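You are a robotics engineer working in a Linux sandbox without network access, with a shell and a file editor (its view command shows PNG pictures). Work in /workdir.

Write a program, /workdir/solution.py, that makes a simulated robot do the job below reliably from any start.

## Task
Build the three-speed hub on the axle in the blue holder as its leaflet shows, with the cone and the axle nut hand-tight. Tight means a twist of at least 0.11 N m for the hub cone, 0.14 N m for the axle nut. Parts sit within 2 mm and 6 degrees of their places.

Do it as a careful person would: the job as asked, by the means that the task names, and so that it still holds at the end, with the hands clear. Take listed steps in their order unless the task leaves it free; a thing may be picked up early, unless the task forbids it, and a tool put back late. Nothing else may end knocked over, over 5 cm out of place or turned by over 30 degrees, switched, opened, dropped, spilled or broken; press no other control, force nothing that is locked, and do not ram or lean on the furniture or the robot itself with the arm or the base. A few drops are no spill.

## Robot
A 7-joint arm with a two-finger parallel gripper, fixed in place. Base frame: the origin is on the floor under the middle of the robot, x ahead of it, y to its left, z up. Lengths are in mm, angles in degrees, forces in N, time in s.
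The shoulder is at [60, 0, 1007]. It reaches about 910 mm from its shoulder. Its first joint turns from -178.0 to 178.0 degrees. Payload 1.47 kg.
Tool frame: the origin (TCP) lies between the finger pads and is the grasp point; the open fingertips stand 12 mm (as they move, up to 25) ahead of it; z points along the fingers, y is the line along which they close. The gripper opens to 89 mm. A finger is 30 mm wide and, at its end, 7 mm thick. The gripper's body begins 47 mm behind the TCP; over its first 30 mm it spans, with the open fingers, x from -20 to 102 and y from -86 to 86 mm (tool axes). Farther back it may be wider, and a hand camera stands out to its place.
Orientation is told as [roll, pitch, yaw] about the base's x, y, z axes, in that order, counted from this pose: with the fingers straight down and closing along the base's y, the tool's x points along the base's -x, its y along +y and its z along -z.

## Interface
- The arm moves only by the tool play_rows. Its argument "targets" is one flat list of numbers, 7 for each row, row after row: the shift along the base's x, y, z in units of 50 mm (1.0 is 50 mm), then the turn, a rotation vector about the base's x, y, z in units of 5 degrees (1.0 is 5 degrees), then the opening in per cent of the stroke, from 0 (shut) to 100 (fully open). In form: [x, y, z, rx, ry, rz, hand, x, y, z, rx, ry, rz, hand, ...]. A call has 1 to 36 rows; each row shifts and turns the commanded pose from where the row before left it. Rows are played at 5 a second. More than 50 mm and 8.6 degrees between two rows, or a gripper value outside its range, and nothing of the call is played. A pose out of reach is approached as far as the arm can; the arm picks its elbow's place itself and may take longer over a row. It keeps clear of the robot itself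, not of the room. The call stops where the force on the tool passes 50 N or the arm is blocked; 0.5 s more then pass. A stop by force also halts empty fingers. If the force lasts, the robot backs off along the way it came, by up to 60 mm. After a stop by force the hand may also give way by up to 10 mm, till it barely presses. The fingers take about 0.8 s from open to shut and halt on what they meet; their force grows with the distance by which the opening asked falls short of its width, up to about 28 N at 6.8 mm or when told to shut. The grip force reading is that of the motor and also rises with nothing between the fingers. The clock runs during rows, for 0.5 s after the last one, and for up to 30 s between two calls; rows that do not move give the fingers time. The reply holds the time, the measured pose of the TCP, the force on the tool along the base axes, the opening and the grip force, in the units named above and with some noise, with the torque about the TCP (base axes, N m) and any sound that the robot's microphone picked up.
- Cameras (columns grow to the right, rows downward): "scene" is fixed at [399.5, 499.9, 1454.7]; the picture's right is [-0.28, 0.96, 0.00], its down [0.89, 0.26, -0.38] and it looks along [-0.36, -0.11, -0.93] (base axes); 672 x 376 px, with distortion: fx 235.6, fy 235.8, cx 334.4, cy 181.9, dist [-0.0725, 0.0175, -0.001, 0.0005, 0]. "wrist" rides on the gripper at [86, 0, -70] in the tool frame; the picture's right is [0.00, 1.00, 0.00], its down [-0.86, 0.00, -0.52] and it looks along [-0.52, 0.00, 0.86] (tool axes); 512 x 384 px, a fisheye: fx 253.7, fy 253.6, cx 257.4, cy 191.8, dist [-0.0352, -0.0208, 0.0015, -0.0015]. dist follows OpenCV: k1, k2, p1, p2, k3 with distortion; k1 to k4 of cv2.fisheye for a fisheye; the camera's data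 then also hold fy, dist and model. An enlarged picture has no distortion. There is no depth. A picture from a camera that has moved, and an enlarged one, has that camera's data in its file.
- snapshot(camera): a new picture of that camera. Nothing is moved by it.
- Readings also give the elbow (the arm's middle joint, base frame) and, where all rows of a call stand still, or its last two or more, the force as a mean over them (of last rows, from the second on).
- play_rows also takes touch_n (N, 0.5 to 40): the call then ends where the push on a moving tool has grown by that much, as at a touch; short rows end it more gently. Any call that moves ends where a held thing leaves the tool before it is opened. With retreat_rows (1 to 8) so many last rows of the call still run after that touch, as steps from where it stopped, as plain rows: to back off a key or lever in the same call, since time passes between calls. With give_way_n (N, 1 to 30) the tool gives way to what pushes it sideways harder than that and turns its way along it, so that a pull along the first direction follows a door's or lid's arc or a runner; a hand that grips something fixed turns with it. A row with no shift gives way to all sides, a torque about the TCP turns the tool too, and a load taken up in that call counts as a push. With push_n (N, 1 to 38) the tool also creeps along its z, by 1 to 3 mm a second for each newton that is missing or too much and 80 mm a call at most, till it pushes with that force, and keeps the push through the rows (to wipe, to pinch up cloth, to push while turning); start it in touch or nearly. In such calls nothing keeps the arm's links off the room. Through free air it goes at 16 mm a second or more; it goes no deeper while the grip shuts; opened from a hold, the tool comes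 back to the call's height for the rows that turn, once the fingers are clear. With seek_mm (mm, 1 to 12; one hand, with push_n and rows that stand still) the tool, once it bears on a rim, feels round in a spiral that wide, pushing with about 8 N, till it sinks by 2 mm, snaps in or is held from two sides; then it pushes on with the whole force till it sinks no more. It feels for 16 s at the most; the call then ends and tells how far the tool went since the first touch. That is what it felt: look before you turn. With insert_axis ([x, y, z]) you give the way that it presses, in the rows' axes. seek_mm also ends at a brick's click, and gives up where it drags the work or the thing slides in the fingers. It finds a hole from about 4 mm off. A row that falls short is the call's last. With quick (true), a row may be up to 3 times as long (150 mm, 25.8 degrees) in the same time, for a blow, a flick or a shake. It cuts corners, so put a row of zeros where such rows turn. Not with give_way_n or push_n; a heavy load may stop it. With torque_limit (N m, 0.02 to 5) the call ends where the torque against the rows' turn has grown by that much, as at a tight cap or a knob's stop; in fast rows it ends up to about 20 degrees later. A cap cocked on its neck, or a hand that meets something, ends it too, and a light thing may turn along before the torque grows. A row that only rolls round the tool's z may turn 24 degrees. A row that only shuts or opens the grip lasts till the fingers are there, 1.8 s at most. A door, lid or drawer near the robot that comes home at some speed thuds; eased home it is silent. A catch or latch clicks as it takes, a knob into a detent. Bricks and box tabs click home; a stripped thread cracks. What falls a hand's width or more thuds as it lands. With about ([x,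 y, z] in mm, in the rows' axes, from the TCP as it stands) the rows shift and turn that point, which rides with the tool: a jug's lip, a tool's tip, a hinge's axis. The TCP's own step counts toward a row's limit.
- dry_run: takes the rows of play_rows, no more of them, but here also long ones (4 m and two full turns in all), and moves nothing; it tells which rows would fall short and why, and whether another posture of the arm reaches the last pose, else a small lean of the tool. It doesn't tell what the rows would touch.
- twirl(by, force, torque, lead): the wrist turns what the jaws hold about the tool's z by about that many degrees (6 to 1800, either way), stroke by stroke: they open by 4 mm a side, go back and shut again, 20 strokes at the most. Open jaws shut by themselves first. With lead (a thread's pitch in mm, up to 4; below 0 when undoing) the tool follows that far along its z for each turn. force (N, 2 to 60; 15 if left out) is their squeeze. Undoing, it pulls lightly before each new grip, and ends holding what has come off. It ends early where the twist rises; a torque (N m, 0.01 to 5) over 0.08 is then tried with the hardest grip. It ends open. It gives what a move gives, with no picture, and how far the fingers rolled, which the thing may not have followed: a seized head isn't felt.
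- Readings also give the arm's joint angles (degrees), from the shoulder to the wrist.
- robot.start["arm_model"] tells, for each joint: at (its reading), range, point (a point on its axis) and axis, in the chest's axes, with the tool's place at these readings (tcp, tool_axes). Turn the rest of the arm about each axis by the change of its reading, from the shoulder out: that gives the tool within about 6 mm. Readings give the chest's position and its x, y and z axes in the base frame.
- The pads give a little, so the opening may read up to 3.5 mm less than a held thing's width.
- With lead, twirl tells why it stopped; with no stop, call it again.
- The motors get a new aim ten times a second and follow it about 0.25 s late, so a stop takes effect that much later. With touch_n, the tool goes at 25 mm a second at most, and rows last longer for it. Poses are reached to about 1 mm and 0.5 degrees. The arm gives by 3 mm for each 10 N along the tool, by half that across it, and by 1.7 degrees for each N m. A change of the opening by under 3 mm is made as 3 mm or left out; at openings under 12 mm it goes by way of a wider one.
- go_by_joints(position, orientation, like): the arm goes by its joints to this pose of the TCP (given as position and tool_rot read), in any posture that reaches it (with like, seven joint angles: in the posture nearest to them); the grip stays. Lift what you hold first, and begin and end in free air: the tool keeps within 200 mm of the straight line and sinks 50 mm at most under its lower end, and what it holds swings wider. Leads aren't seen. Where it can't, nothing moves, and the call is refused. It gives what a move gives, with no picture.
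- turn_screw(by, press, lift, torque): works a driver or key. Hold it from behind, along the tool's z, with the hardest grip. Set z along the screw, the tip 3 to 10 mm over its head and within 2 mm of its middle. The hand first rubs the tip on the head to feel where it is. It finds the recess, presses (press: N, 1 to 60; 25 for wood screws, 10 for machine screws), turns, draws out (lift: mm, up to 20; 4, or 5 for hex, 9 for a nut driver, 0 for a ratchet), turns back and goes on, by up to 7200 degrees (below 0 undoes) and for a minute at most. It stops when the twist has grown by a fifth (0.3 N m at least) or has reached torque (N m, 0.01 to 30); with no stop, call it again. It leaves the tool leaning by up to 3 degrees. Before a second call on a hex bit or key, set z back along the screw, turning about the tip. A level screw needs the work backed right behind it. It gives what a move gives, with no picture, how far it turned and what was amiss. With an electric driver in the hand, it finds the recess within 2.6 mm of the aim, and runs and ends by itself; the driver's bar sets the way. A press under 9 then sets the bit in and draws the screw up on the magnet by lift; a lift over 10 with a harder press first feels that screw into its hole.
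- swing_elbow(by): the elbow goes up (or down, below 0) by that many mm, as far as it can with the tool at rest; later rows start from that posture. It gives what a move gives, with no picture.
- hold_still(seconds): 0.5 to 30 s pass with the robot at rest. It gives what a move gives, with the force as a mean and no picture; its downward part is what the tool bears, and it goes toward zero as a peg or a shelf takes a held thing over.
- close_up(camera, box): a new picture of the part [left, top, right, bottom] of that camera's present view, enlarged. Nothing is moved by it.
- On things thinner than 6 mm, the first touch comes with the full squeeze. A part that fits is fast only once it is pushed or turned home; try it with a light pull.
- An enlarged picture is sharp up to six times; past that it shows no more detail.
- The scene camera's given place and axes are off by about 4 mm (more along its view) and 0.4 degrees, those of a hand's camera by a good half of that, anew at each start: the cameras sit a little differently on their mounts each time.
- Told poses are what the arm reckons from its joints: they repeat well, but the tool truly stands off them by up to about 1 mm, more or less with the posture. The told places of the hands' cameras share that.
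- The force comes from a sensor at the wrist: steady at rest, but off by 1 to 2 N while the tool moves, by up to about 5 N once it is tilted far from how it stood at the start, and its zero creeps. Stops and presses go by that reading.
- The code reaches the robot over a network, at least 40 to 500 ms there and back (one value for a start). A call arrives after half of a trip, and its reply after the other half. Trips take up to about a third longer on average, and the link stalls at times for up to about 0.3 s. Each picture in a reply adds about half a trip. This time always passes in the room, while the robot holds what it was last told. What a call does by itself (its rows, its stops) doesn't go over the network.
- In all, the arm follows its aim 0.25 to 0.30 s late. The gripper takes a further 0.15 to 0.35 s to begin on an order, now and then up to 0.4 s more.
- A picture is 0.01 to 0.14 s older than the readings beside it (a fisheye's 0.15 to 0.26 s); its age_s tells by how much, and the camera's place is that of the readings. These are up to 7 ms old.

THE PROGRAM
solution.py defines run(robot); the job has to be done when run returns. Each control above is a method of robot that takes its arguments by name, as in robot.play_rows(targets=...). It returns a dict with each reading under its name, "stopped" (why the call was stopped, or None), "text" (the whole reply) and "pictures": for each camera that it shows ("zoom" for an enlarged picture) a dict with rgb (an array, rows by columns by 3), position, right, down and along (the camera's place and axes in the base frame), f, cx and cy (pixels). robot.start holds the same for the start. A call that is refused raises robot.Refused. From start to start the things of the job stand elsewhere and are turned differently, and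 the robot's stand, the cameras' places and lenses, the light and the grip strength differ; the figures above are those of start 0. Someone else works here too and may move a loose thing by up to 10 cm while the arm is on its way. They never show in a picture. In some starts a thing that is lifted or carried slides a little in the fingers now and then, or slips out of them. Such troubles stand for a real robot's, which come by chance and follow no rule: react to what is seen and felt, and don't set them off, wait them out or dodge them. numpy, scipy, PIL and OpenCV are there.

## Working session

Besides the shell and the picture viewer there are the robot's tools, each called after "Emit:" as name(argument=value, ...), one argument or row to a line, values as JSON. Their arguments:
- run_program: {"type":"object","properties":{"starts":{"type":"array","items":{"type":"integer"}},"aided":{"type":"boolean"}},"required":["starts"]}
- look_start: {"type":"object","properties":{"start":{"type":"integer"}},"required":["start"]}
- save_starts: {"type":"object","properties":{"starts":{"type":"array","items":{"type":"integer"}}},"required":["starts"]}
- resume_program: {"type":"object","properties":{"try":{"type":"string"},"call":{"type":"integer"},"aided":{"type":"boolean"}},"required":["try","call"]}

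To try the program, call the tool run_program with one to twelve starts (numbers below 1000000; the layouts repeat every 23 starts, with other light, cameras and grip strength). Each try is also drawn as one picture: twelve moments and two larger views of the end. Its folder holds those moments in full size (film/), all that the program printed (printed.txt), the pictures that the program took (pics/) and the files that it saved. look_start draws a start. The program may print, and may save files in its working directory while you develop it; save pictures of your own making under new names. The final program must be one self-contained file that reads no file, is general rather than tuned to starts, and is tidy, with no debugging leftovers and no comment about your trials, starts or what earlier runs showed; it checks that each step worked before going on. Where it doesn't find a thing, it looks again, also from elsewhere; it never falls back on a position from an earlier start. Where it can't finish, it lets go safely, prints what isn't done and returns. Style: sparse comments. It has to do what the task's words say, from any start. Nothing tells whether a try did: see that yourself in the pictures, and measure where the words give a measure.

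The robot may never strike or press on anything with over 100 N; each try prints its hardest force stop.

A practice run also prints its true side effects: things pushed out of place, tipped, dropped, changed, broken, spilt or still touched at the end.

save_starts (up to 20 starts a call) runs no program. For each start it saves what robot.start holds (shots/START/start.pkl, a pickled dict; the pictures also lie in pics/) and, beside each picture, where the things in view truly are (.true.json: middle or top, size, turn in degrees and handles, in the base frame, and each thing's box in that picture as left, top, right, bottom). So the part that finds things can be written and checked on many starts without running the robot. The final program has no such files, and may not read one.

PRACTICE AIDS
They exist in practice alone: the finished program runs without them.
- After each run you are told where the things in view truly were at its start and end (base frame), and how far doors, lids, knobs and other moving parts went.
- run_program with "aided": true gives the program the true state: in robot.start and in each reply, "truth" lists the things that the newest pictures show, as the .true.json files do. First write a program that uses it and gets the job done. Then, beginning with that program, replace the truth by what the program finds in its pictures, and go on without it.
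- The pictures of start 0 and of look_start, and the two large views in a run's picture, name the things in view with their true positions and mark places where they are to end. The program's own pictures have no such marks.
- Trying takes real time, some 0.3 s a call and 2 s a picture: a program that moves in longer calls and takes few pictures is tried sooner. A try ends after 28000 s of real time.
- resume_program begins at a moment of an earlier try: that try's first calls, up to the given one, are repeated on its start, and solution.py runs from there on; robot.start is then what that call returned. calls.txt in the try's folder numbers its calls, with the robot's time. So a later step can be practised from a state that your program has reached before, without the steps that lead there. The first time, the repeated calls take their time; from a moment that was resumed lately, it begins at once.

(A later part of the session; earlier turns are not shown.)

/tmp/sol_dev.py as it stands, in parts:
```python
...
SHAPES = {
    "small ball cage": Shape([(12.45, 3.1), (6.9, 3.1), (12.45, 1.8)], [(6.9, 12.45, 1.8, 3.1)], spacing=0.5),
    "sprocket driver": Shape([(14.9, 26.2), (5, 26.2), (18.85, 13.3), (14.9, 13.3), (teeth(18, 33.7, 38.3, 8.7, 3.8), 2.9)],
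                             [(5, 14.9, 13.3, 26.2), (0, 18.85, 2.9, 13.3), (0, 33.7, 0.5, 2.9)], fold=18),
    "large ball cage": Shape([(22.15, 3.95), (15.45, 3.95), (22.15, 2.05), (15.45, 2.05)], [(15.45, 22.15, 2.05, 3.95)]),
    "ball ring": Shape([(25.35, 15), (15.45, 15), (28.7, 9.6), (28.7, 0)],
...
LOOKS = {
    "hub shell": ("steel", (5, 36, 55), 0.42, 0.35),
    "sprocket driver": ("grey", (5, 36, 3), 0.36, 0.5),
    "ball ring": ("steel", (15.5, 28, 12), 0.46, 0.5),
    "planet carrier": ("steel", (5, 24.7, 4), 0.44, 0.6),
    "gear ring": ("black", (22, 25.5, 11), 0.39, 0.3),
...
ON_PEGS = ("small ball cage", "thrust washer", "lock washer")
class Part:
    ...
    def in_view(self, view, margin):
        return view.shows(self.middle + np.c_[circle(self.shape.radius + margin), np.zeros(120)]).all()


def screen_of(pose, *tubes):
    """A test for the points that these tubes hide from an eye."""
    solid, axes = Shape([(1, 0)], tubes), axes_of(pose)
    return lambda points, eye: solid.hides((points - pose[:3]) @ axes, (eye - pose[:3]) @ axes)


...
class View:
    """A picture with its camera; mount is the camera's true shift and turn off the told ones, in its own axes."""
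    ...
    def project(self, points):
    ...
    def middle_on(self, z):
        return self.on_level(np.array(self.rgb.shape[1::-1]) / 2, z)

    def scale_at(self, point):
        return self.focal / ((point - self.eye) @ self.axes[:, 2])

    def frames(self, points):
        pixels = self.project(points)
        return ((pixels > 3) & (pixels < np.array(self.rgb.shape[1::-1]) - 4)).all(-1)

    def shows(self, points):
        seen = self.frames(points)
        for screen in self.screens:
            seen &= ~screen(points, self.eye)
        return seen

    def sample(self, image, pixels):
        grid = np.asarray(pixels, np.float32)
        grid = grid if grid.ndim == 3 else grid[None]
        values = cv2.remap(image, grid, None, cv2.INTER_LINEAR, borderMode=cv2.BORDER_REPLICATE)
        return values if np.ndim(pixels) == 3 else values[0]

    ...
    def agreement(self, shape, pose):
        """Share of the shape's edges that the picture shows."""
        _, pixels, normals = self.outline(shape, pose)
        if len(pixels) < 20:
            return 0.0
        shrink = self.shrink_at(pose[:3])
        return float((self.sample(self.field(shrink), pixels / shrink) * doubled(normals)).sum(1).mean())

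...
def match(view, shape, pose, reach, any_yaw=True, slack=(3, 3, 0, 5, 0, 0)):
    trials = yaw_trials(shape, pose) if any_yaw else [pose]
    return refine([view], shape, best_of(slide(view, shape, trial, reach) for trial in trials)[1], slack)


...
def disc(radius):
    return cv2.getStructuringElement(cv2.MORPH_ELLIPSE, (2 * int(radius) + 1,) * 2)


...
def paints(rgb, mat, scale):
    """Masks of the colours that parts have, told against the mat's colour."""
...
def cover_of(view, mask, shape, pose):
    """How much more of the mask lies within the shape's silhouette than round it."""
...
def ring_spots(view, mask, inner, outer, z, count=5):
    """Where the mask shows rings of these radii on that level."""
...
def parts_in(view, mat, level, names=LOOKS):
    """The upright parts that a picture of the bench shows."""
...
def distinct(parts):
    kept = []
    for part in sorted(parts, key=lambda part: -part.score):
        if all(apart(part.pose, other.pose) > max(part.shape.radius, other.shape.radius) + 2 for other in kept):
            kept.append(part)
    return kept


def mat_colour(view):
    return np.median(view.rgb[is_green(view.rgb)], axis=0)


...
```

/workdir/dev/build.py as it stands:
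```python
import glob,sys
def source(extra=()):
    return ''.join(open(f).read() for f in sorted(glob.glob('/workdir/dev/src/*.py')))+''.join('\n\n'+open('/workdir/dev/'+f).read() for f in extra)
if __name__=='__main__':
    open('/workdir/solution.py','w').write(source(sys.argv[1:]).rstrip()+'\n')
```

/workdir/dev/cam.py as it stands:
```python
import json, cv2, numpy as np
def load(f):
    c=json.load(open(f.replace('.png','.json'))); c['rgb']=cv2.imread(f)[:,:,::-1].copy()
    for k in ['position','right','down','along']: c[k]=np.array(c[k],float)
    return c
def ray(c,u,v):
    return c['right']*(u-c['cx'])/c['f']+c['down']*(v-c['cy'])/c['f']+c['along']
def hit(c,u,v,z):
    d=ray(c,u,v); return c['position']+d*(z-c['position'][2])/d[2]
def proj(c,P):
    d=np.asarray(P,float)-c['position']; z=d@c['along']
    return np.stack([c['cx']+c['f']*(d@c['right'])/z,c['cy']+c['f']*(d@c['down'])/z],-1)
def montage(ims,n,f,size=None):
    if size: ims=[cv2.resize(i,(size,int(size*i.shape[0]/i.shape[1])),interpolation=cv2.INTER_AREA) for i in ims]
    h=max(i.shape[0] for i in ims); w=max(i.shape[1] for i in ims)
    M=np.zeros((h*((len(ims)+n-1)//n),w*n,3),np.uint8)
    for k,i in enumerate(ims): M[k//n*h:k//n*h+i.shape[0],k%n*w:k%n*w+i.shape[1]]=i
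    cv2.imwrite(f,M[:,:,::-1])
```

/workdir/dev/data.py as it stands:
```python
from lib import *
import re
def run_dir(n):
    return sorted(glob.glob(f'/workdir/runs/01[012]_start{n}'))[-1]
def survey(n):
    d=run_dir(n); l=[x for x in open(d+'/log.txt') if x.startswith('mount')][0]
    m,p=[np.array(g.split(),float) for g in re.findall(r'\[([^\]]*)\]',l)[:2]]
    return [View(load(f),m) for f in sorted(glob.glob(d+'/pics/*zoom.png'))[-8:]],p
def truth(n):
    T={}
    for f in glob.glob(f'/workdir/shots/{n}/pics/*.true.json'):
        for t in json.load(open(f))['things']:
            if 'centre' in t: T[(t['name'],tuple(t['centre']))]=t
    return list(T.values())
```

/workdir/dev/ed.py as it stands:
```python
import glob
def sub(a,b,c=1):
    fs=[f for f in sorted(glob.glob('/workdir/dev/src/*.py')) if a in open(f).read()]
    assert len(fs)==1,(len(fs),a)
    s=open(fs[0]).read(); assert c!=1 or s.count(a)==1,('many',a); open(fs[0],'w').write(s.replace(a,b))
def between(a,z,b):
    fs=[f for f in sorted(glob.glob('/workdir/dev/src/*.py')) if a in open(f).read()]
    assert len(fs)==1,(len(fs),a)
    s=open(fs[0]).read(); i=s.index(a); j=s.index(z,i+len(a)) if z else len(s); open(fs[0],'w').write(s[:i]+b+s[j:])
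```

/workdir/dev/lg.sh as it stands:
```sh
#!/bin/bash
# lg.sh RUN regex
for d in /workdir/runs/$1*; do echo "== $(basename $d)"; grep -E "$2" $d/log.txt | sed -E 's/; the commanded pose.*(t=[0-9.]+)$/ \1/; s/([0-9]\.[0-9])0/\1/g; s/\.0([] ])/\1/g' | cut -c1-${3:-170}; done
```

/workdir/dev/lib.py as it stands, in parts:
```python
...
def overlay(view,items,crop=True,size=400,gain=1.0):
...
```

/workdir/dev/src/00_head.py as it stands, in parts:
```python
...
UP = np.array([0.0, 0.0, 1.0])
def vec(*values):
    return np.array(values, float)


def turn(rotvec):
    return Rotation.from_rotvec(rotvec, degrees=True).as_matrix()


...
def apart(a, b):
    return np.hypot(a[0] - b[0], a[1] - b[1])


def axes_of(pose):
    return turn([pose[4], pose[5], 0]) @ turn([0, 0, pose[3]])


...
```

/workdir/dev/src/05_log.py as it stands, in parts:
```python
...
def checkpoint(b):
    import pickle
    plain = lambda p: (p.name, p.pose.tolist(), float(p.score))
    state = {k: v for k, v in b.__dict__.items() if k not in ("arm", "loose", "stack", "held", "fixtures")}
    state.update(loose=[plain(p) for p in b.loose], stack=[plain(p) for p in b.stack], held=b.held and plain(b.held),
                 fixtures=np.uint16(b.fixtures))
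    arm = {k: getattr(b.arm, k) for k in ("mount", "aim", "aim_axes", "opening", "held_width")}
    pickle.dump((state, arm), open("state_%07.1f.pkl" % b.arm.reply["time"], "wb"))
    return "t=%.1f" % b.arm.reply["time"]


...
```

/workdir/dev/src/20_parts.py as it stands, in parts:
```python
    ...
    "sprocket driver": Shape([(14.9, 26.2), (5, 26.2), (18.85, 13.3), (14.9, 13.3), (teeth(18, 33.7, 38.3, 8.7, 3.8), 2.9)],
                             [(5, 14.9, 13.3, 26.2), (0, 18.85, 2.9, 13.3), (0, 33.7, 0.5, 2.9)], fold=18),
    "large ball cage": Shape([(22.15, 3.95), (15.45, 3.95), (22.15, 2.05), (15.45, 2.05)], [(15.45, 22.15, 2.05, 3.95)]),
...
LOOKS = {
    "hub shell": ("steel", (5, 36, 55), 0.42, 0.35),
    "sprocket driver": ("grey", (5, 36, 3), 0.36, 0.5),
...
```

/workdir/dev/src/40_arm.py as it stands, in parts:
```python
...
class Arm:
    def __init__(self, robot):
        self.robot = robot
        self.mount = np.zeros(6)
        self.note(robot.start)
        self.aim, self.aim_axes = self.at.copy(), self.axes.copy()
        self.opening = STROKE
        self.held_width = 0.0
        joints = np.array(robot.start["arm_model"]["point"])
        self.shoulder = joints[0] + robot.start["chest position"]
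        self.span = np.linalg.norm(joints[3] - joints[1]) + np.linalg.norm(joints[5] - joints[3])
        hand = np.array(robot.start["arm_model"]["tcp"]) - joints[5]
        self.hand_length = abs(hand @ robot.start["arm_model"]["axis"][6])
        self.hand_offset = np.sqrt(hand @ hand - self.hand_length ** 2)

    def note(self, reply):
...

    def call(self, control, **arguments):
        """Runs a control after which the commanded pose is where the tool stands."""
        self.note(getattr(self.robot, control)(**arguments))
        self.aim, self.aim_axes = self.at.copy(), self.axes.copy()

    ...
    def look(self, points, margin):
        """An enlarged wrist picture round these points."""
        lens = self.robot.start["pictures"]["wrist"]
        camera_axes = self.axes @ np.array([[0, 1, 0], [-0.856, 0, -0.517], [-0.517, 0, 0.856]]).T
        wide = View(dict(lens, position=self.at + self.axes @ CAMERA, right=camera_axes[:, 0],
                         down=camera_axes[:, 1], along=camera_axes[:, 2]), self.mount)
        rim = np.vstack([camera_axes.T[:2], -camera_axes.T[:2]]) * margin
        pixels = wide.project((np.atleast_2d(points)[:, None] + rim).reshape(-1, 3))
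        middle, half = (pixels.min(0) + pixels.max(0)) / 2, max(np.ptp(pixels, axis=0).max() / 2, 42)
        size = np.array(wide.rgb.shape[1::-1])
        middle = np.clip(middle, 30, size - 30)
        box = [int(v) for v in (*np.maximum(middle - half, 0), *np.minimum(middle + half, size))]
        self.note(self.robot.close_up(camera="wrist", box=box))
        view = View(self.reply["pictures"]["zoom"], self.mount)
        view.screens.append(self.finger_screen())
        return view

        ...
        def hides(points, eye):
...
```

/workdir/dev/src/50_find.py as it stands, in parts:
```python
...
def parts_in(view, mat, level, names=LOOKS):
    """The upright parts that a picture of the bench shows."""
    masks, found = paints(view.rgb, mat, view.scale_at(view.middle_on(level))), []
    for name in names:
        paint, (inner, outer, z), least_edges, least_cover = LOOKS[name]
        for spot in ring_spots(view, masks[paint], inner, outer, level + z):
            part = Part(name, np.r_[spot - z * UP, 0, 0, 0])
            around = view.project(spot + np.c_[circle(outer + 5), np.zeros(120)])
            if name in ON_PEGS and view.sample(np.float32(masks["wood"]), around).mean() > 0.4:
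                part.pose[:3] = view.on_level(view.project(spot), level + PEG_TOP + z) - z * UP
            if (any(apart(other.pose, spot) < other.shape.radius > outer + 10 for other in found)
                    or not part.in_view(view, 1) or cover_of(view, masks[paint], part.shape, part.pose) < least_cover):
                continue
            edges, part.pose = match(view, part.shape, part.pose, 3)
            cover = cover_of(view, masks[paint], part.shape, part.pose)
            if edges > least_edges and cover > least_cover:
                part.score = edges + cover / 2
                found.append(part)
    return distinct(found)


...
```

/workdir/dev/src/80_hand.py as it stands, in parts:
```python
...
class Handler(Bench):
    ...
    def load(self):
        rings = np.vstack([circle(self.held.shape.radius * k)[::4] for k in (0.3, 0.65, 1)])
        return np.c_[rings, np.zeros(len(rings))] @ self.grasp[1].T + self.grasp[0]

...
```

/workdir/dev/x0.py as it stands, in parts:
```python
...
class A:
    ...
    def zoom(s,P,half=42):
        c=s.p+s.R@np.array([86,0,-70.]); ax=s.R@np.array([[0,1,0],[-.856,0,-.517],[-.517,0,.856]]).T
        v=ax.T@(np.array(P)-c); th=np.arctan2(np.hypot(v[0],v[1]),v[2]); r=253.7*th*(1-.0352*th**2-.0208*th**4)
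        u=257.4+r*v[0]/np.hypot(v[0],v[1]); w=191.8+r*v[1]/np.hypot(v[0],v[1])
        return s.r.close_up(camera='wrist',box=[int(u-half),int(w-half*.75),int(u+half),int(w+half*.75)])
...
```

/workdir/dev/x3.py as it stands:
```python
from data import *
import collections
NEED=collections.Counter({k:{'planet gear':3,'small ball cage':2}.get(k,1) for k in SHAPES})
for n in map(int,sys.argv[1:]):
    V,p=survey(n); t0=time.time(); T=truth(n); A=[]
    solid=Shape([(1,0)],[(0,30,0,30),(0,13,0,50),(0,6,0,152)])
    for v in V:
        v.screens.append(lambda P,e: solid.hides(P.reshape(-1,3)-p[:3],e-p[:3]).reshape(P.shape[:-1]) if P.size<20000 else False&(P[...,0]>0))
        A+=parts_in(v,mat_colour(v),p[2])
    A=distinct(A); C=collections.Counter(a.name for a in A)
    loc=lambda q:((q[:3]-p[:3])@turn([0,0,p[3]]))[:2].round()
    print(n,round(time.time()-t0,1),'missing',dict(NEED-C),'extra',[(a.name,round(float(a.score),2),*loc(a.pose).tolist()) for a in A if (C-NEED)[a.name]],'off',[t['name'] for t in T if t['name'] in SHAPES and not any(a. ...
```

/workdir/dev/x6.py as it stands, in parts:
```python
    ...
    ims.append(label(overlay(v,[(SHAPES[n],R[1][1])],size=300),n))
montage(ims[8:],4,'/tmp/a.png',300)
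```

Emit:
run_program(
  starts=[6,5,1],
  aided=true,
)

```text
start 6: the program crashed; ended at 6 s after 3 calls; force stops 0; side effects: none; picture: runs/025_start6/film.png
truly, at the start (base frame, mm): small ball cage middle [362.0, 403.0, 761.0], turned -94.0 degrees; sprocket driver middle [494.0, 493.0, 753.0], turned 12.0 degrees; large ball cage middle [386.0, 193.0, 743.0], turned -82.0 degrees; ball ring middle [539.0, 315.0, 747.0], turned 139.0 degrees; clutch sleeve middle [483.0, 54.0, 745.0], turned 73.0 degrees; sliding clutch middle [636.0, 466.0, 744.0], turned -93.0 degrees; planet carrier middle [385.0, 478.0, 751.0], turned 64.0 degrees; sun gear middle [619.0, 271.0, 744.0], turned -4.0 degrees; planet gear middle [465.0, 121.0, 744.0], turned -59.0 degrees; planet gear middle [459.0, 219.0, 744.0], turned -132.0 degrees; planet gear middle [332.0, 104.0, 744.0], turned -125.0 degrees; gear ring middle [468.0, -28.0, 746.0], turned 75.0 degrees; carrier cover middle [408.0, 103.0, 745.0], turned -130.0 degrees; thrust washer middle [355.0, 311.0, 760.0], turned -94.0 degrees; hub shell middle [576.0, -72.0, 774.0], turned -136.0 degrees; small ball cage middle [358.0, 357.0, 761.0], turned -94.0 degrees
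truly, at the end (base frame, mm): small ball cage middle [362.0, 403.0, 761.0], turned -94.0 degrees; sprocket driver middle [494.0, 493.0, 753.0], turned 12.0 degrees; large ball cage middle [386.0, 193.0, 743.0], turned -82.0 degrees; ball ring middle [539.0, 315.0, 747.0], turned 139.0 degrees; clutch sleeve middle [483.0, 54.0, 745.0], turned 73.0 degrees; sliding clutch middle [636.0, 466.0, 744.0], turned -93.0 degrees; planet carrier middle [385.0, 478.0, 751.0], turned 64.0 degrees; sun gear middle [619.0, 271.0, 744.0], turned -4.0 degrees; planet gear middle [465.0, 121.0, 744.0], turned -59.0 degrees; planet gear middle [459.0, 219.0, 744.0], turned -132.0 degrees; planet gear middle [332.0, 104.0, 744.0], turned -125.0 degrees; gear ring middle [468.0, -28.0, 746.0], turned 75.0 degrees; carrier cover middle [408.0, 103.0, 745.0], turned -130.0 degrees; thrust washer middle [355.0, 311.0, 760.0], turned -94.0 degrees; hub shell middle [576.0, -72.0, 774.0], turned -136.0 degrees; small ball cage middle [358.0, 357.0, 761.0], turned -94.0 degrees
Traceback (most recent call last):
  File "solution.py", line 1375, in run
    builder.build()
    ~~~~~~~~~~~~~^^
  File "solution.py", line 1351, in build
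    self.find_holder()
    ~~~~~~~~~~~~~~~~^^
  File "solution.py", line 887, in find_holder
    view = self.overlook(guess[:3], 400, 110)
  File "solution.py", line 870, in overlook
    return self.arm.look(target, radius)
           ~~~~~~~~~~~~~^^^^^^^^^^^^^^^^
  File "solution.py", line 663, in look
    self.note(self.robot.close_up(camera="wrist", box=box))
    ~~~~~~~~~^^^^^^^^^^^^^^^^^^^^^^^^^^^^^^^^^^^^^^^^^^^^^^
  File "solution.py", line 540, in note
    self.at = np.array(reply["position"], float)
                       ~~~~~^^^^^^^^^^^^
KeyError: 'position'

start 5: the program crashed; ended at 5 s after 3 calls; force stops 0; side effects: none; picture: runs/025_start5/film.png
truly, at the start (base frame, mm): small ball cage middle [419.0, 461.0, 761.0], turned -84.0 degrees; sprocket driver middle [536.0, 410.0, 753.0], turned 12.0 degrees; large ball cage middle [468.0, 58.0, 743.0], turned -73.0 degrees; ball ring middle [665.0, 101.0, 747.0], turned 16.0 degrees; clutch sleeve middle [662.0, 270.0, 745.0], turned -84.0 degrees; sliding clutch middle [608.0, 276.0, 744.0], turned 41.0 degrees; planet carrier middle [770.0, 485.0, 751.0], turned 178.0 degrees; planet gear middle [671.0, 233.0, 744.0], turned 137.0 degrees; planet gear middle [397.0, 1.0, 744.0], turned 118.0 degrees; gear ring middle [559.0, -71.0, 746.0], turned 71.0 degrees; carrier cover middle [393.0, 116.0, 745.0], turned -51.0 degrees; thrust washer middle [428.0, 369.0, 760.0], turned -84.0 degrees; hub shell middle [669.0, -45.0, 774.0], turned -70.0 degrees; small ball cage middle [423.0, 415.0, 761.0], turned -84.0 degrees; hub cone middle [484.0, 139.0, 747.0], turned 109.0 degrees; axle nut middle [525.0, 94.0, 744.0], turned -155.0 degrees
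truly, at the end (base frame, mm): small ball cage middle [419.0, 461.0, 761.0], turned -84.0 degrees; sprocket driver middle [536.0, 410.0, 753.0], turned 12.0 degrees; large ball cage middle [468.0, 58.0, 743.0], turned -73.0 degrees; ball ring middle [665.0, 101.0, 747.0], turned 16.0 degrees; clutch sleeve middle [662.0, 270.0, 745.0], turned -84.0 degrees; sliding clutch middle [608.0, 276.0, 744.0], turned 41.0 degrees; planet carrier middle [770.0, 485.0, 751.0], turned 178.0 degrees; sun gear middle [528.0, 306.0, 744.0], turned -108.0 degrees; planet gear middle [438.0, 252.0, 744.0], turned -14.0 degrees; planet gear middle [671.0, 233.0, 744.0], turned 137.0 degrees; planet gear middle [397.0, 1.0, 744.0], turned 118.0 degrees; gear ring middle [559.0, -71.0, 746.0], turned 71.0 degrees; carrier cover middle [393.0, 116.0, 745.0], turned -51.0 degrees; thrust washer middle [428.0, 369.0, 760.0], turned -84.0 degrees; hub shell middle [669.0, -45.0, 774.0], turned -70.0 degrees; small ball cage middle [423.0, 415.0, 761.0], turned -84.0 degrees
Traceback (most recent call last):
  File "solution.py", line 1375, in run
    builder.build()
    ~~~~~~~~~~~~~^^
  File "solution.py", line 1351, in build
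    self.find_holder()
    ~~~~~~~~~~~~~~~~^^
  File "solution.py", line 887, in find_holder
    view = self.overlook(guess[:3], 400, 110)
  File "solution.py", line 870, in overlook
    return self.arm.look(target, radius)
           ~~~~~~~~~~~~~^^^^^^^^^^^^^^^^
  File "solution.py", line 663, in look
    self.note(self.robot.close_up(camera="wrist", box=box))
    ~~~~~~~~~^^^^^^^^^^^^^^^^^^^^^^^^^^^^^^^^^^^^^^^^^^^^^^
  File "solution.py", line 540, in note
    self.at = np.array(reply["position"], float)
                       ~~~~~^^^^^^^^^^^^
KeyError: 'position'

start 1: the program crashed; ended at 7 s after 3 calls; force stops 0; side effects: none; picture: runs/025_start1/film.png
truly, at the start (base frame, mm): small ball cage middle [78.0, 549.0, 761.0], turned -39.0 degrees; sprocket driver middle [231.0, 378.0, 753.0], turned 40.0 degrees; large ball cage middle [51.0, 646.0, 743.0], turned 80.0 degrees; ball ring middle [235.0, 559.0, 747.0], turned -147.0 degrees; clutch sleeve middle [469.0, 485.0, 745.0], turned 87.0 degrees; sliding clutch middle [284.0, 655.0, 744.0], turned -100.0 degrees; planet carrier middle [254.0, 762.0, 751.0], turned -47.0 degrees; planet gear middle [412.0, 425.0, 744.0], turned 84.0 degrees; gear ring middle [371.0, 269.0, 746.0], turned -155.0 degrees; carrier cover middle [454.0, 366.0, 745.0], turned 34.0 degrees; thrust washer middle [149.0, 491.0, 760.0], turned -39.0 degrees; hub shell middle [596.0, 339.0, 774.0], turned 119.0 degrees; small ball cage middle [114.0, 520.0, 761.0], turned -39.0 degrees; lock washer middle [185.0, 462.0, 760.0], turned -39.0 degrees; hub cone middle [277.0, 432.0, 747.0], turned 125.0 degrees; axle nut middle [468.0, 212.0, 744.0], turned -163.0 degrees
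truly, at the end (base frame, mm): small ball cage middle [78.0, 549.0, 761.0], turned -39.0 degrees; sprocket driver middle [231.0, 378.0, 753.0], turned 40.0 degrees; large ball cage middle [51.0, 646.0, 743.0], turned 80.0 degrees; ball ring middle [235.0, 559.0, 747.0], turned -147.0 degrees; clutch sleeve middle [469.0, 485.0, 745.0], turned 87.0 degrees; sliding clutch middle [284.0, 655.0, 744.0], turned -100.0 degrees; planet carrier middle [254.0, 762.0, 751.0], turned -47.0 degrees; sun gear middle [357.0, 387.0, 744.0], turned 117.0 degrees; planet gear middle [426.0, 527.0, 744.0], turned 49.0 degrees; planet gear middle [482.0, 306.0, 744.0], turned -8.0 degrees; planet gear middle [412.0, 425.0, 744.0], turned 84.0 degrees; gear ring middle [371.0, 269.0, 746.0], turned -155.0 degrees; carrier cover middle [454.0, 366.0, 745.0], turned 34.0 degrees; thrust washer middle [149.0, 491.0, 760.0], turned -39.0 degrees; hub shell middle [596.0, 339.0, 774.0], turned 119.0 degrees; small ball cage middle [114.0, 520.0, 761.0], turned -39.0 degrees
Traceback (most recent call last):
  File "solution.py", line 1375, in run
    builder.build()
    ~~~~~~~~~~~~~^^
  File "solution.py", line 1351, in build
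    self.find_holder()
    ~~~~~~~~~~~~~~~~^^
  File "solution.py", line 887, in find_holder
    view = self.overlook(guess[:3], 400, 110)
  File "solution.py", line 870, in overlook
    return self.arm.look(target, radius)
           ~~~~~~~~~~~~~^^^^^^^^^^^^^^^^
  File "solution.py", line 663, in look
    self.note(self.robot.close_up(camera="wrist", box=box))
    ~~~~~~~~~^^^^^^^^^^^^^^^^^^^^^^^^^^^^^^^^^^^^^^^^^^^^^^
  File "solution.py", line 540, in note
    self.at = np.array(reply["position"], float)
                       ~~~~~^^^^^^^^^^^^
KeyError: 'position'
```

```bash
cd /workdir/dev; ./lg.sh 025 "^(SETB|SLID|touch|set down|fly|stroke|  twist|fed False)"
```

```text
== 025_start1
== 025_start5
== 025_start6grep: /workdir/runs/025_start1/log.txt: No such file or directory
grep: /workdir/runs/025_start5/log.txt: No such file or directory
grep: /workdir/runs/025_start6/log.txt: No such file or directory
```

```bash
cd /workdir/dev; cat ../runs/024_start20/pics/081_zoom.json | tr -d '\n ' | cut -c1-600; echo; cat ../start0/pics/000_wrist.json | tr -d '\n '| cut -c1-500;  python3 - <<'EOF'
from ed import *
between("        lens = self.robot.start[\"pictures\"][\"wrist\"]\n","        rim = np.vstack",'''        place, facing = np.mean(self.camera_places, 0), Rotation.from_matrix(self.camera_facings).mean().as_matrix()
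        camera_axes = self.axes @ facing
        wide = View(dict(self.lens, position=self.at + self.axes @ place, right=camera_axes[:, 0],
                         down=camera_axes[:, 1], along=camera_axes[:, 2]), self.mount)
''')
sub('''        self.note(self.robot.close_up(camera="wrist", box=box))
        view = View(self.reply["pictures"]["zoom"], self.mount)
''','''        view = View(self.robot.close_up(camera="wrist", box=box)["pictures"]["zoom"], self.mount)
        self.note_camera(view)
        self.axes = view.told_axes @ facing.T
        self.at = view.picture["position"] - self.axes @ place
''')
sub('''        """An enlarged wrist picture round these points."""''','''        """An enlarged wrist picture round these points; the tool's pose is taken anew from its camera."""''')
sub('''    def call(self, control''','''    def note_camera(self, view):
        self.camera_places.append((view.picture["position"] - self.at) @ self.axes)
        self.camera_facings.append(self.axes.T @ view.told_axes)

    def call(self, control''')
sub('''        self.held_width = 0.0
        joints''','''        self.held_width = 0.0
        self.lens, self.camera_places, self.camera_facings = robot.start["pictures"]["wrist"], [], []
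        self.note_camera(View(self.lens))
        joints''')
sub('"opening", "held_width")','"opening", "held_width", "camera_places", "camera_facings")')
EOF
python3 build.py
```

```text
{"position":[657.0,418.0,890.4],"right":[0.5763,-0.8173,-0.0023],"down":[-0.6989,-0.4943,0.5169],"along":[-0.4236,-0.2963,-0.856],"f":781.1,"cx":261.0,"cy":240.9,"age_s":0.227}

{"position":[49.4,442.8,1216.1],"right":[-0.0005,1.0,0.0004],"down":[0.856,0.0003,0.517],"along":[0.517,0.0006,-0.856],"f":253.7,"cx":257.4,"cy":191.8,"fy":253.6,"dist":[-0.0352,-0.0208,0.0015,-0.0015],"model":"fisheye","age_s":0.222}
```

Emit:
run_program(
  starts=[5],
  aided=true,
)

```text
start 5: the program ran to its end; ended at 676 s after 363 calls; force stops 0; side effects: none; picture: runs/026_start5/film.png
truly, at the start (base frame, mm): small ball cage middle [419.0, 461.0, 761.0], turned -84.0 degrees; sprocket driver middle [536.0, 410.0, 753.0], turned 12.0 degrees; large ball cage middle [468.0, 58.0, 743.0], turned -73.0 degrees; ball ring middle [665.0, 101.0, 747.0], turned 16.0 degrees; clutch sleeve middle [662.0, 270.0, 745.0], turned -84.0 degrees; sliding clutch middle [608.0, 276.0, 744.0], turned 41.0 degrees; planet carrier middle [770.0, 485.0, 751.0], turned 178.0 degrees; planet gear middle [671.0, 233.0, 744.0], turned 137.0 degrees; planet gear middle [397.0, 1.0, 744.0], turned 118.0 degrees; gear ring middle [559.0, -71.0, 746.0], turned 71.0 degrees; carrier cover middle [393.0, 116.0, 745.0], turned -51.0 degrees; thrust washer middle [428.0, 369.0, 760.0], turned -84.0 degrees; hub shell middle [669.0, -45.0, 774.0], turned -70.0 degrees; small ball cage middle [423.0, 415.0, 761.0], turned -84.0 degrees; hub cone middle [484.0, 139.0, 747.0], turned 109.0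 degrees; axle nut middle [525.0, 94.0, 744.0], turned -155.0 degrees
truly, at the end (base frame, mm): sprocket driver middle [590.0, 185.0, 795.0], turned -8.0 degrees; ball ring middle [590.0, 185.0, 799.0], turned 36.0 degrees; planet carrier middle [590.0, 185.0, 838.0], turned 173.0 degrees; gear ring middle [590.0, 185.0, 836.0], turned 99.0 degrees; carrier cover middle [590.0, 186.0, 847.0], turned -66.0 degrees; thrust washer middle [590.0, 186.0, 854.0], turned -150.0 degrees; hub shell middle [669.0, -45.0, 774.0], turned -70.0 degrees; small ball cage middle [424.0, 415.0, 761.0], turned -84.0 degrees; lock washer middle [433.0, 323.0, 760.0], turned -84.0 degrees; hub cone middle [484.0, 139.0, 747.0], turned 109.0 degrees; axle nut middle [525.0, 94.0, 744.0], turned -155.0 degrees; hub leaflet middle [834.0, 167.0, 873.0], turned -91.0 degrees
sprocket driver: the part is not where it was
Stopped: the hub shell was not found. Not done: hub shell, small ball cage, hub cone, lock washer, axle nut.
```

```bash
cd /workdir/dev; ./lg.sh 026 "^(SETB|SLID|sight|touch|set down|fly|stroke|  twist|fed False)"
```

```text
== 026_start5
sight 0.61 0.62 [-0.07 0.05 0] 24.7 [4 14 16 107 -4 59 3]
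SETBACK the part is not where it was [-53.62 223.99 77.55] 53.6 None t=116.6
sight 0.48 0.48 [0.72 -0.03 0] 29.6 [4 8 16 112 -2 60 1]
sight 0.73 0.75 [0.12 -0.09 0.09] 44.5 [8 19 33 107 -53 68 116]
sight 0.58 0.57 [0.33 0.23 0.25] 58 [-58 34 68 111 7 50 -88]
sight 0.64 0.68 [0.09 -0.12 -0] 14.8 [0 15 21 105 -6 60 4]
touch 68.3 -1.8 [-0.5 -0.1 -0.2]
sight 0.53 0.58 [-0.51 -0.18 0] 34.1 [2 13 18 108 -5 59 3]
touch 67.5 -2.2 [-0.9 -0.4 -0.2]
set down [622.9 383.32 768.18] 48.09
sight 0.53 0.52 [-0.29 -0.49 -0] 49.1 [-16 14 39 110 -10 59 7]
touch 62.62 -0.5 [-1.4 -0.5 2.4]
touch 61.22 -0.9 [-0.3 -0.3 0.1]
sight 0.46 0.55 [-0.12 -0.39 0] 14.8 [1 14 20 105 -5 60 4]
sight 0.42 0.52 [0.06 0.15 -0] 13.5 [-8 19 29 100 -10 62 -59]
sight 0.48 0.58 [0.22 -0.32 -0] 13.5 [-3 15 25 105 -7 60 0]
sight 0.61 0.61 [-0.31 -0.36 -0] 13.5 [11 16 11 102 -3 61 60]
sight 0.4 0.37 [0.09 0.47 0] 49.9 [4 11 16 110 -3 58 2]
sight 0.59 0.54 [-0.21 -0.02 0] 20 [5 12 15 108 -3 60 18]
touch 13.8 0 [0.6 0.3 3.2]
touch 13.3 -1.9 [-0.3 -0.3 0.1]
sight 0.64 0.64 [-0.54 -0.06 0] 21.6 [5 14 15 106 -4 59 3]
```

```bash
cd /workdir/dev; cat >> lib.py <<'EOF'
import re
def rundir(r): return sorted(glob.glob('/workdir/runs/'+r+'*'))[-1]
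def state(r,t=0):
    f=min(glob.glob(rundir(r)+'/state_*.pkl'),key=lambda f:abs(float(f[-11:-4])-t)); return pickle.load(open(f,'rb'))
def zooms(r): return sorted(glob.glob(rundir(r)+'/pics/*zoom.png'),key=lambda f:int(f.split('/')[-1].split('_')[0]))
def views(r,sl,m=None):
    m=state(r)[1]['mount'] if m is None else m
    return [View(load(f),m) for f in zooms(r)[sl]]
EOF
cat > x7.py <<'EOF'
from lib import *
r,name=sys.argv[1:3]; at=vec(*map(float,sys.argv[3:5]))
s,a=state(r); ims=[]
for v in views(r,eval('np.s_['+(sys.argv[5] if len(sys.argv)>5 else '6:14')+']')):
    p=np.r_[at,s['level']+(19 if name in ON_PEGS and len(sys.argv)<7 else 0),0,0,0]; P=Part(name,p)
    if not v.frames(P.middle): continue
    paint,(i,o,z),le,lc=LOOKS[name]; mk=paints(v.rgb,mat_colour(v),v.scale_at(v.middle_on(s['level'])))[paint]
    sp=ring_spots(v,mk,i,o,s['level']+z); e,q=match(v,P.shape,p,3)
    print('in view',P.in_view(v,1),'spot off',min([apart(x,p) for x in sp],default=None),'edges %.2f/%.2f cover %.2f/%.2f'%(e,le,cover_of(v,mk,P.shape,q),lc))
    ims+=[overlay(v,[(P.shape,q)],False),np.repeat(np.uint8(mk)[::-1,::-1,None]*255,3,2)]
montage(ims,4,'/tmp/a.png',350)
EOF
python3 x7.py 026 "hub shell" 669 -45
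```

```text
in view True spot off 1.3758961491938397 edges 0.59/0.42 cover 0.47/0.35
```

View /tmp/a.png

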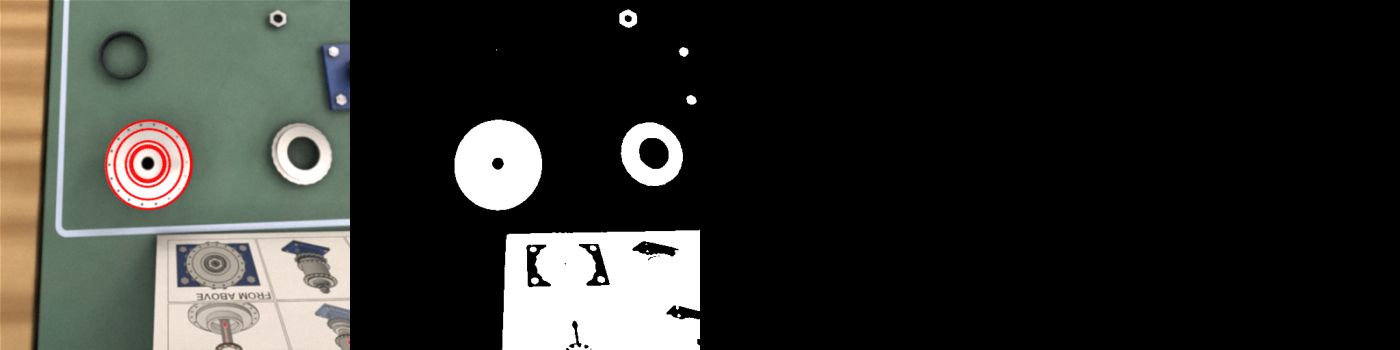

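```bash
cd /workdir/dev; grep -c "^loose" ../runs/026_start5/log.txt; grep -E "^loose hub shell" ../runs/026_start5/log.txt; python3 - <<'EOF'
from lib import *
s,a=state('026'); v=views('026',np.s_[13:14])[0]; name='hub shell'
paint,(i,o,z),le,lc=LOOKS[name]; mk=paints(v.rgb,mat_colour(v),1.5)[paint]
for sp in ring_spots(v,mk,i,o,s['level']+z): print(sp,cover_of(v,mk,SHAPES[name],np.r_[sp-z*UP,0,0,0]))
EOF
```

```text
22
[670.09 -45.84 796.2 ] 0.33713340759277344
[659.8  85.3 796.2] 0.3889067471027374
[659.8   90.44 796.2 ] 0.3901815116405487
[659.8   87.87 796.2 ] 0.38830673694610596
[662.37  85.3  796.2 ] 0.3907434046268463
```

```bash
cd /workdir/dev; python3 - <<'EOF'
from ed import *
between("def cover_of(","def ring_spots(",'''def cover_of(view, mask, shape, pose):
    """How much more of the mask lies within the shape's silhouette than in a band round it."""
    axes = axes_of(pose)
    middle = pose[:3] + axes[:, 2] * shape.height / 2
    span = np.linspace(-1, 1, 48) * (np.hypot(shape.radius, shape.height / 2) * 1.05 + 4)
    across = np.linalg.svd((middle - view.eye)[None])[2][1:]
    grid = (middle + span[:, None, None] * across[0] + span[:, None] * across[1]).reshape(-1, 3)
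    inside = shape.hides((2 * grid - view.eye - pose[:3]) @ axes, (view.eye - pose[:3]) @ axes)
    band = cv2.dilate(np.uint8(inside).reshape(48, 48), disc(4 / (span[1] - span[0]) + 0.5)).ravel() > inside
    seen, values = view.shows(grid), view.sample(np.float32(mask), view.project(grid))
    if min((seen & inside).sum(), (seen & band).sum()) < 10:
        return 0.0
    return float(values[seen & inside].mean() - values[seen & band].mean())


''')
EOF
cat > x8.py <<'EOF'
from data import *
import collections,sol_dev
from multiprocessing import Pool
for k,(a,b,c,d) in list(LOOKS.items()): LOOKS[k]=(a,b,c*.7,d*.6)
sol_dev.distinct=lambda x:x
def job(n):
    V,p=survey(n); T=truth(n); R=[]
    for v in V:
        v.screens.append(screen_of(np.r_[p[:3],0,0,0],(0,30,0,30),(0,13,0,50),(0,6,0,152)))
        for a in parts_in(v,mat_colour(v),p[2]):
            l=((a.pose[:3]-p[:3])@turn([0,0,p[3]]))[:2]
            e=v.agreement(a.shape,a.pose); t=[t['name'] for t in T if t['name'] in SHAPES and apart(a.pose,t['centre'])<max(t['size'][:2])/2+2]
            if l[1]<415: R.append((n,a.name,e,2*(a.score-e),t[0] if t else None,a.pose,l))
    return R
R=sum(Pool(2).map(job,range(23)),[]); pickle.dump(R,open('/tmp/R.pkl','wb'))
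EOF
time python3 x8.py; python3 - <<'EOF'
from lib import *
R=pickle.load(open('/tmp/R.pkl','rb'))
for name in LOOKS:
    need={'planet gear':3,'small ball cage':2}.get(name,1); T=[];F=[]
    for n in range(23):
        A=[(Part(r[1],r[5],r[2]+r[3]/2),r) for r in R if r[0]==n]; K=distinct([a for a,_ in A]); K=[r for k in K for a,r in A if a is k and r[1]==name]
        T+=K[:need]; F+=K[need:]
    print(name,len(T),'wrong',sum(r[4] not in(None,name) for r in T),LOOKS[name][2:],'edges',np.sort([r[2] for r in T])[[0,1,len(T)//2]],'cover',np.sort([r[3] for r in T])[[0,1,len(T)//2]],'false',len(F),[(round(r[2],2),round(r[3],2),int(r[6][0])) for r in sorted(F,key=lambda r:-r[2]-r[3]/2)[:3]])
EOF
```

```text
hub shell 23 wrong 0 (0.42, 0.35) edges [0.6  0.61 0.66] cover [0.74 0.75 0.82] false 0 []
sprocket driver 20 wrong 0 (0.36, 0.5) edges [0.55 0.6  0.67] cover [0.47 0.49 0.55] false 0 []
ball ring 23 wrong 0 (0.46, 0.5) edges [0.62 0.62 0.66] cover [0.77 0.79 0.86] false 0 []
planet carrier 23 wrong 0 (0.44, 0.6) edges [0.6  0.61 0.65] cover [0.76 0.77 0.87] false 0 []
gear ring 23 wrong 0 (0.39, 0.3) edges [0.53 0.54 0.58] cover [0.41 0.58 0.71] false 0 []
large ball cage 23 wrong 0 (0.33, 0.3) edges [0.63 0.63 0.69] cover [0.47 0.52 0.57] false 0 []
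carrier cover 23 wrong 0 (0.48, 0.6) edges [0.69 0.71 0.75] cover [0.79 0.8  0.84] false 3 [(0.47, np.float64(0.85), -162), (0.46, np.float64(0.87), -67), (0.4, np.float64(0.86), -38)]
sliding clutch 23 wrong 0 (0.3, 0.25) edges [0.44 0.45 0.53] cover [0.7  0.75 0.81] false 5 [(0.22, np.float64(0.32), -248), (0.22, np.float64(0.28), -248), (0.21, np.float64(0.3), -250)]
small ball cage 46 wrong 0 (0.26, 0.3) edges [0.4  0.42 0.55] cover [0.46 0.47 0.65] false 0 []
hub cone 23 wrong 0 (0.5, 0.5) edges [0.64 0.65 0.73] cover [0.66 0.7  0.74] false 0 []
thrust washer 23 wrong 0 (0.5, 0.6) edges [0.68 0.68 0.7 ] cover [0.81 0.81 0.83] false 0 []
lock washer 23 wrong 0 (0.58, 0.6) edges [0.75 0.75 0.77] cover [0.83 0.85 0.89] false 1 [(0.52, np.float64(0.79), -215)]
axle nut 22 wrong 0 (0.47, 0.38) edges [0.66 0.67 0.72] cover [0.63 0.68 0.75] false 0 []
clutch sleeve 23 wrong 0 (0.53, 0.25) edges [0.62 0.65 0.73] cover [0.46 0.58 0.79] false 0 []
sun gear 23 wrong 0 (0.18, 0.33) edges [0.3  0.3  0.36] cover [0.45 0.57 0.67] false 19 [(0.31, np.float64(0.28), -24), (0.32, np.float64(0.27), -23), (0.32, np.float64(0.23), -26)]
planet gear 69 wrong 0 (0.15, 0.5) edges [0.19 0.23 0.4 ] cover [0.56 0.71 0.88] false 0 []
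real	3m0.338s
user	5m30.364s
sys	0m10.593s
```

```bash
cd /workdir/dev; python3 - <<'EOF'
from ed import *
sub("(0, 33.7, 0.5, 2.9)","(0, 36.5, 0.5, 2.9)")
between('    "hub shell": ("steel"','}\n','''    "hub shell": ("steel", (5, 36, 55), 0.42, 0.5),
    "sprocket driver": ("grey", (5, 36, 3), 0.36, 0.4),
    "ball ring": ("steel", (15.5, 28, 12), 0.46, 0.55),
    "planet carrier": ("steel", (5, 24.7, 4), 0.44, 0.55),
    "gear ring": ("black", (22, 25.5, 11), 0.39, 0.3),
    "large ball cage": ("balls", (15.5, 22, 4), 0.33, 0.3),
    "carrier cover": ("steel", (5, 20.3, 3), 0.53, 0.6),
    "sliding clutch": ("black", (5, 13, 7.8), 0.3, 0.45),
    "small ball cage": ("balls", (7, 12.5, 3), 0.26, 0.3),
    "hub cone": ("black", (3, 11.4, 12), 0.5, 0.45),
    "thrust washer": ("red", (5, 11, 2), 0.5, 0.6),
    "lock washer": ("steel", (5, 10, 2), 0.58, 0.6),
    "axle nut": ("steel", (5, 9, 7.7), 0.47, 0.45),
    "clutch sleeve": ("copper", (5, 7.5, 11), 0.5, 0.3),
    "sun gear": ("black", (4, 8, 7), 0.18, 0.35),
    "planet gear": ("gold", (2.3, 7, 9), 0.15, 0.45),
''')
sub("or not part.in_view(view, 1) or cover_of(view, masks[paint], part.shape, part.pose) < least_cover):","or not part.in_view(view, 1) or cover_of(view, masks[paint], part.shape, part.pose) < 0.6 * least_cover):")
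sub("part.score = edges + cover / 2\n","part.score = edges + cover / 2 + part.shape.radius / 200\n")
EOF
python3 x3.py 0 3 13 | cut -c1-200; python3 build.py
```

```text
0 12.9 missing {} extra [('thrust washer', 1.15, -185.0, 180.0), ('thrust washer', 1.04, -20.0, 451.0), ('sun gear', 0.71, 58.0, 120.0), ('sun gear', 0.5, -110.0, 506.0)] off []
3 12.4 missing {} extra [('thrust washer', 1.14, -150.0, 152.0), ('thrust washer', 1.03, -18.0, 449.0), ('sun gear', 0.8, -82.0, 198.0), ('sun gear', 0.48, -108.0, 506.0)] off []
13 12.5 missing {} extra [('sun gear', 0.67, -50.0, 5.0), ('sun gear', 0.5, -115.0, 506.0)] off []
```

Emit:
run_program(
  starts=[6,1,2],
  aided=true,
)

```text
start 6: the program ran to its end; ended at 2567 s after 932 calls; force stops 0; side effects: none; picture: runs/027_start6/film.png
truly, at the start (base frame, mm): small ball cage middle [362.0, 403.0, 761.0], turned -94.0 degrees; sprocket driver middle [494.0, 493.0, 753.0], turned 12.0 degrees; large ball cage middle [386.0, 193.0, 743.0], turned -82.0 degrees; ball ring middle [539.0, 315.0, 747.0], turned 139.0 degrees; clutch sleeve middle [483.0, 54.0, 745.0], turned 73.0 degrees; sliding clutch middle [636.0, 466.0, 744.0], turned -93.0 degrees; planet carrier middle [385.0, 478.0, 751.0], turned 64.0 degrees; sun gear middle [619.0, 271.0, 744.0], turned -4.0 degrees; planet gear middle [465.0, 121.0, 744.0], turned -59.0 degrees; planet gear middle [459.0, 219.0, 744.0], turned -132.0 degrees; planet gear middle [332.0, 104.0, 744.0], turned -125.0 degrees; gear ring middle [468.0, -28.0, 746.0], turned 75.0 degrees; carrier cover middle [408.0, 103.0, 745.0], turned -130.0 degrees; thrust washer middle [355.0, 311.0, 760.0], turned -94.0 degrees; hub shell middle [576.0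, -72.0, 774.0], turned -136.0 degrees; small ball cage middle [358.0, 357.0, 761.0], turned -94.0 degrees
truly, at the end (base frame, mm): sprocket driver middle [540.0, 186.0, 795.0], turned -58.0 degrees; hub shell middle [540.0, 186.0, 835.0], turned -153.0 degrees; small ball cage middle [541.0, 186.0, 862.0], turned 142.0 degrees; lock washer middle [351.0, 265.0, 760.0], turned -94.0 degrees; hub cone middle [540.0, 185.0, 872.0], turned -162.0 degrees; axle nut middle [338.0, -54.0, 744.0], turned -178.0 degrees; hub leaflet middle [769.0, 227.0, 873.0], turned -90.0 degrees; long peg board middle [357.0, 334.0, 751.0], turned -94.0 degrees
planet gear: the part is not where it was
hub cone: the part slipped from the fingers
hub cone: the part does not go on
Stopped: the hub cone did not come tight. Not done: hub cone, lock washer, axle nut.

start 1: the program ran to its end; ended at 2345 s after 1211 calls; force stops 0; side effects: none; picture: runs/027_start1/film.png
truly, at the start (base frame, mm): small ball cage middle [78.0, 549.0, 761.0], turned -39.0 degrees; sprocket driver middle [231.0, 378.0, 753.0], turned 40.0 degrees; large ball cage middle [51.0, 646.0, 743.0], turned 80.0 degrees; ball ring middle [235.0, 559.0, 747.0], turned -147.0 degrees; clutch sleeve middle [469.0, 485.0, 745.0], turned 87.0 degrees; sliding clutch middle [284.0, 655.0, 744.0], turned -100.0 degrees; planet carrier middle [254.0, 762.0, 751.0], turned -47.0 degrees; planet gear middle [412.0, 425.0, 744.0], turned 84.0 degrees; gear ring middle [371.0, 269.0, 746.0], turned -155.0 degrees; carrier cover middle [454.0, 366.0, 745.0], turned 34.0 degrees; thrust washer middle [149.0, 491.0, 760.0], turned -39.0 degrees; hub shell middle [596.0, 339.0, 774.0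], turned 119.0 degrees; small ball cage middle [114.0, 520.0, 761.0], turned -39.0 degrees; lock washer middle [185.0, 462.0, 760.0], turned -39.0 degrees; hub cone middle [277.0, 432.0, 747.0], turned 125.0 degrees; axle nut middle [468.0, 212.0, 744.0], turned -163.0 degrees
truly, at the end (base frame, mm): sprocket driver middle [357.0, 477.0, 795.0], turned 31.0 degrees; hub shell middle [357.0, 477.0, 835.0], turned 144.0 degrees; small ball cage middle [357.0, 477.0, 862.0], turned -69.0 degrees; lock washer middle [357.0, 477.0, 878.0], turned -56.0 degrees; hub cone middle [357.0, 477.0, 870.0], turned -153.0 degrees; axle nut middle [354.0, 327.0, 744.0], turned -161.0 degrees; hub leaflet middle [548.0, 651.0, 873.0], turned -44.0 degrees; long peg board middle [132.0, 506.0, 751.0], turned -39.0 degrees
planet gear: the arm does not get to its aim
planet gear: the arm does not get to its aim
The hub cone stands a twist of 0.17 N m.
axle nut: the part does not go on
axle nut: the part does not go on
axle nut: the part does not go on
axle nut: the part does not go on
axle nut: the part does not go on
axle nut: the part does not go on
Stopped: the axle nut could not be fitted. Not done: axle nut.

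start 2: the program ran to its end; ended at 2261 s after 1217 calls; force stops 0; side effects: none; picture: runs/027_start2/film.png
truly, at the start (base frame, mm): small ball cage middle [452.0, 82.0, 761.0], turned -53.0 degrees; sprocket driver middle [536.0, 136.0, 753.0], turned -114.0 degrees; large ball cage middle [346.0, 198.0, 743.0], turned 92.0 degrees; ball ring middle [688.0, 164.0, 747.0], turned 110.0 degrees; clutch sleeve middle [661.0, 311.0, 745.0], turned 132.0 degrees; sliding clutch middle [608.0, 76.0, 744.0], turned -109.0 degrees; planet carrier middle [597.0, 230.0, 751.0], turned -129.0 degrees; sun gear middle [460.0, 214.0, 744.0], turned 169.0 degrees; gear ring middle [779.0, -51.0, 746.0], turned 2.0 degrees; carrier cover middle [720.0, -108.0, 745.0], turned 40.0 degrees; thrust washer middle [508.0, 9.0, 760.0], turned -53.0 degrees; hub shell middle [848.0, -160.0, 774.0], turned -118.0 degrees; small ball cage middle [480.0, 45.0, 761.0], turned -53.0 degrees; lock washer middle [536.0, -28.0, 760.0], turned -53.0 degrees; hub cone middle [839.0, 91.0, 747.0], turned 16.0 degrees; long peg board middle [494.0, 27.0, 751.0], turned -53.0 degrees
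truly, at the end (base frame, mm): sprocket driver middle [711.0, 53.0, 795.0], turned -126.0 degrees; hub shell middle [710.0, 53.0, 835.0], turned -101.0 degrees; small ball cage middle [710.0, 53.0, 862.0], turned -54.0 degrees; lock washer middle [710.0, 53.0, 878.0], turned -45.0 degrees; hub cone middle [711.0, 53.0, 870.0], turned 25.0 degrees; axle nut middle [706.0, -97.0, 744.0], turned 82.0 degrees; hub leaflet middle [915.0, 212.0, 873.0], turned -45.0 degrees; long peg board middle [494.0, 27.0, 751.0], turned -53.0 degrees
The hub cone stands a twist of 0.21 N m.
axle nut: the part does not go on
axle nut: the part does not go on
axle nut: the part does not go on
axle nut: the part does not go on
axle nut: the part does not go on
axle nut: the part does not go on
Stopped: the axle nut could not be fitted. Not done: axle nut.
```

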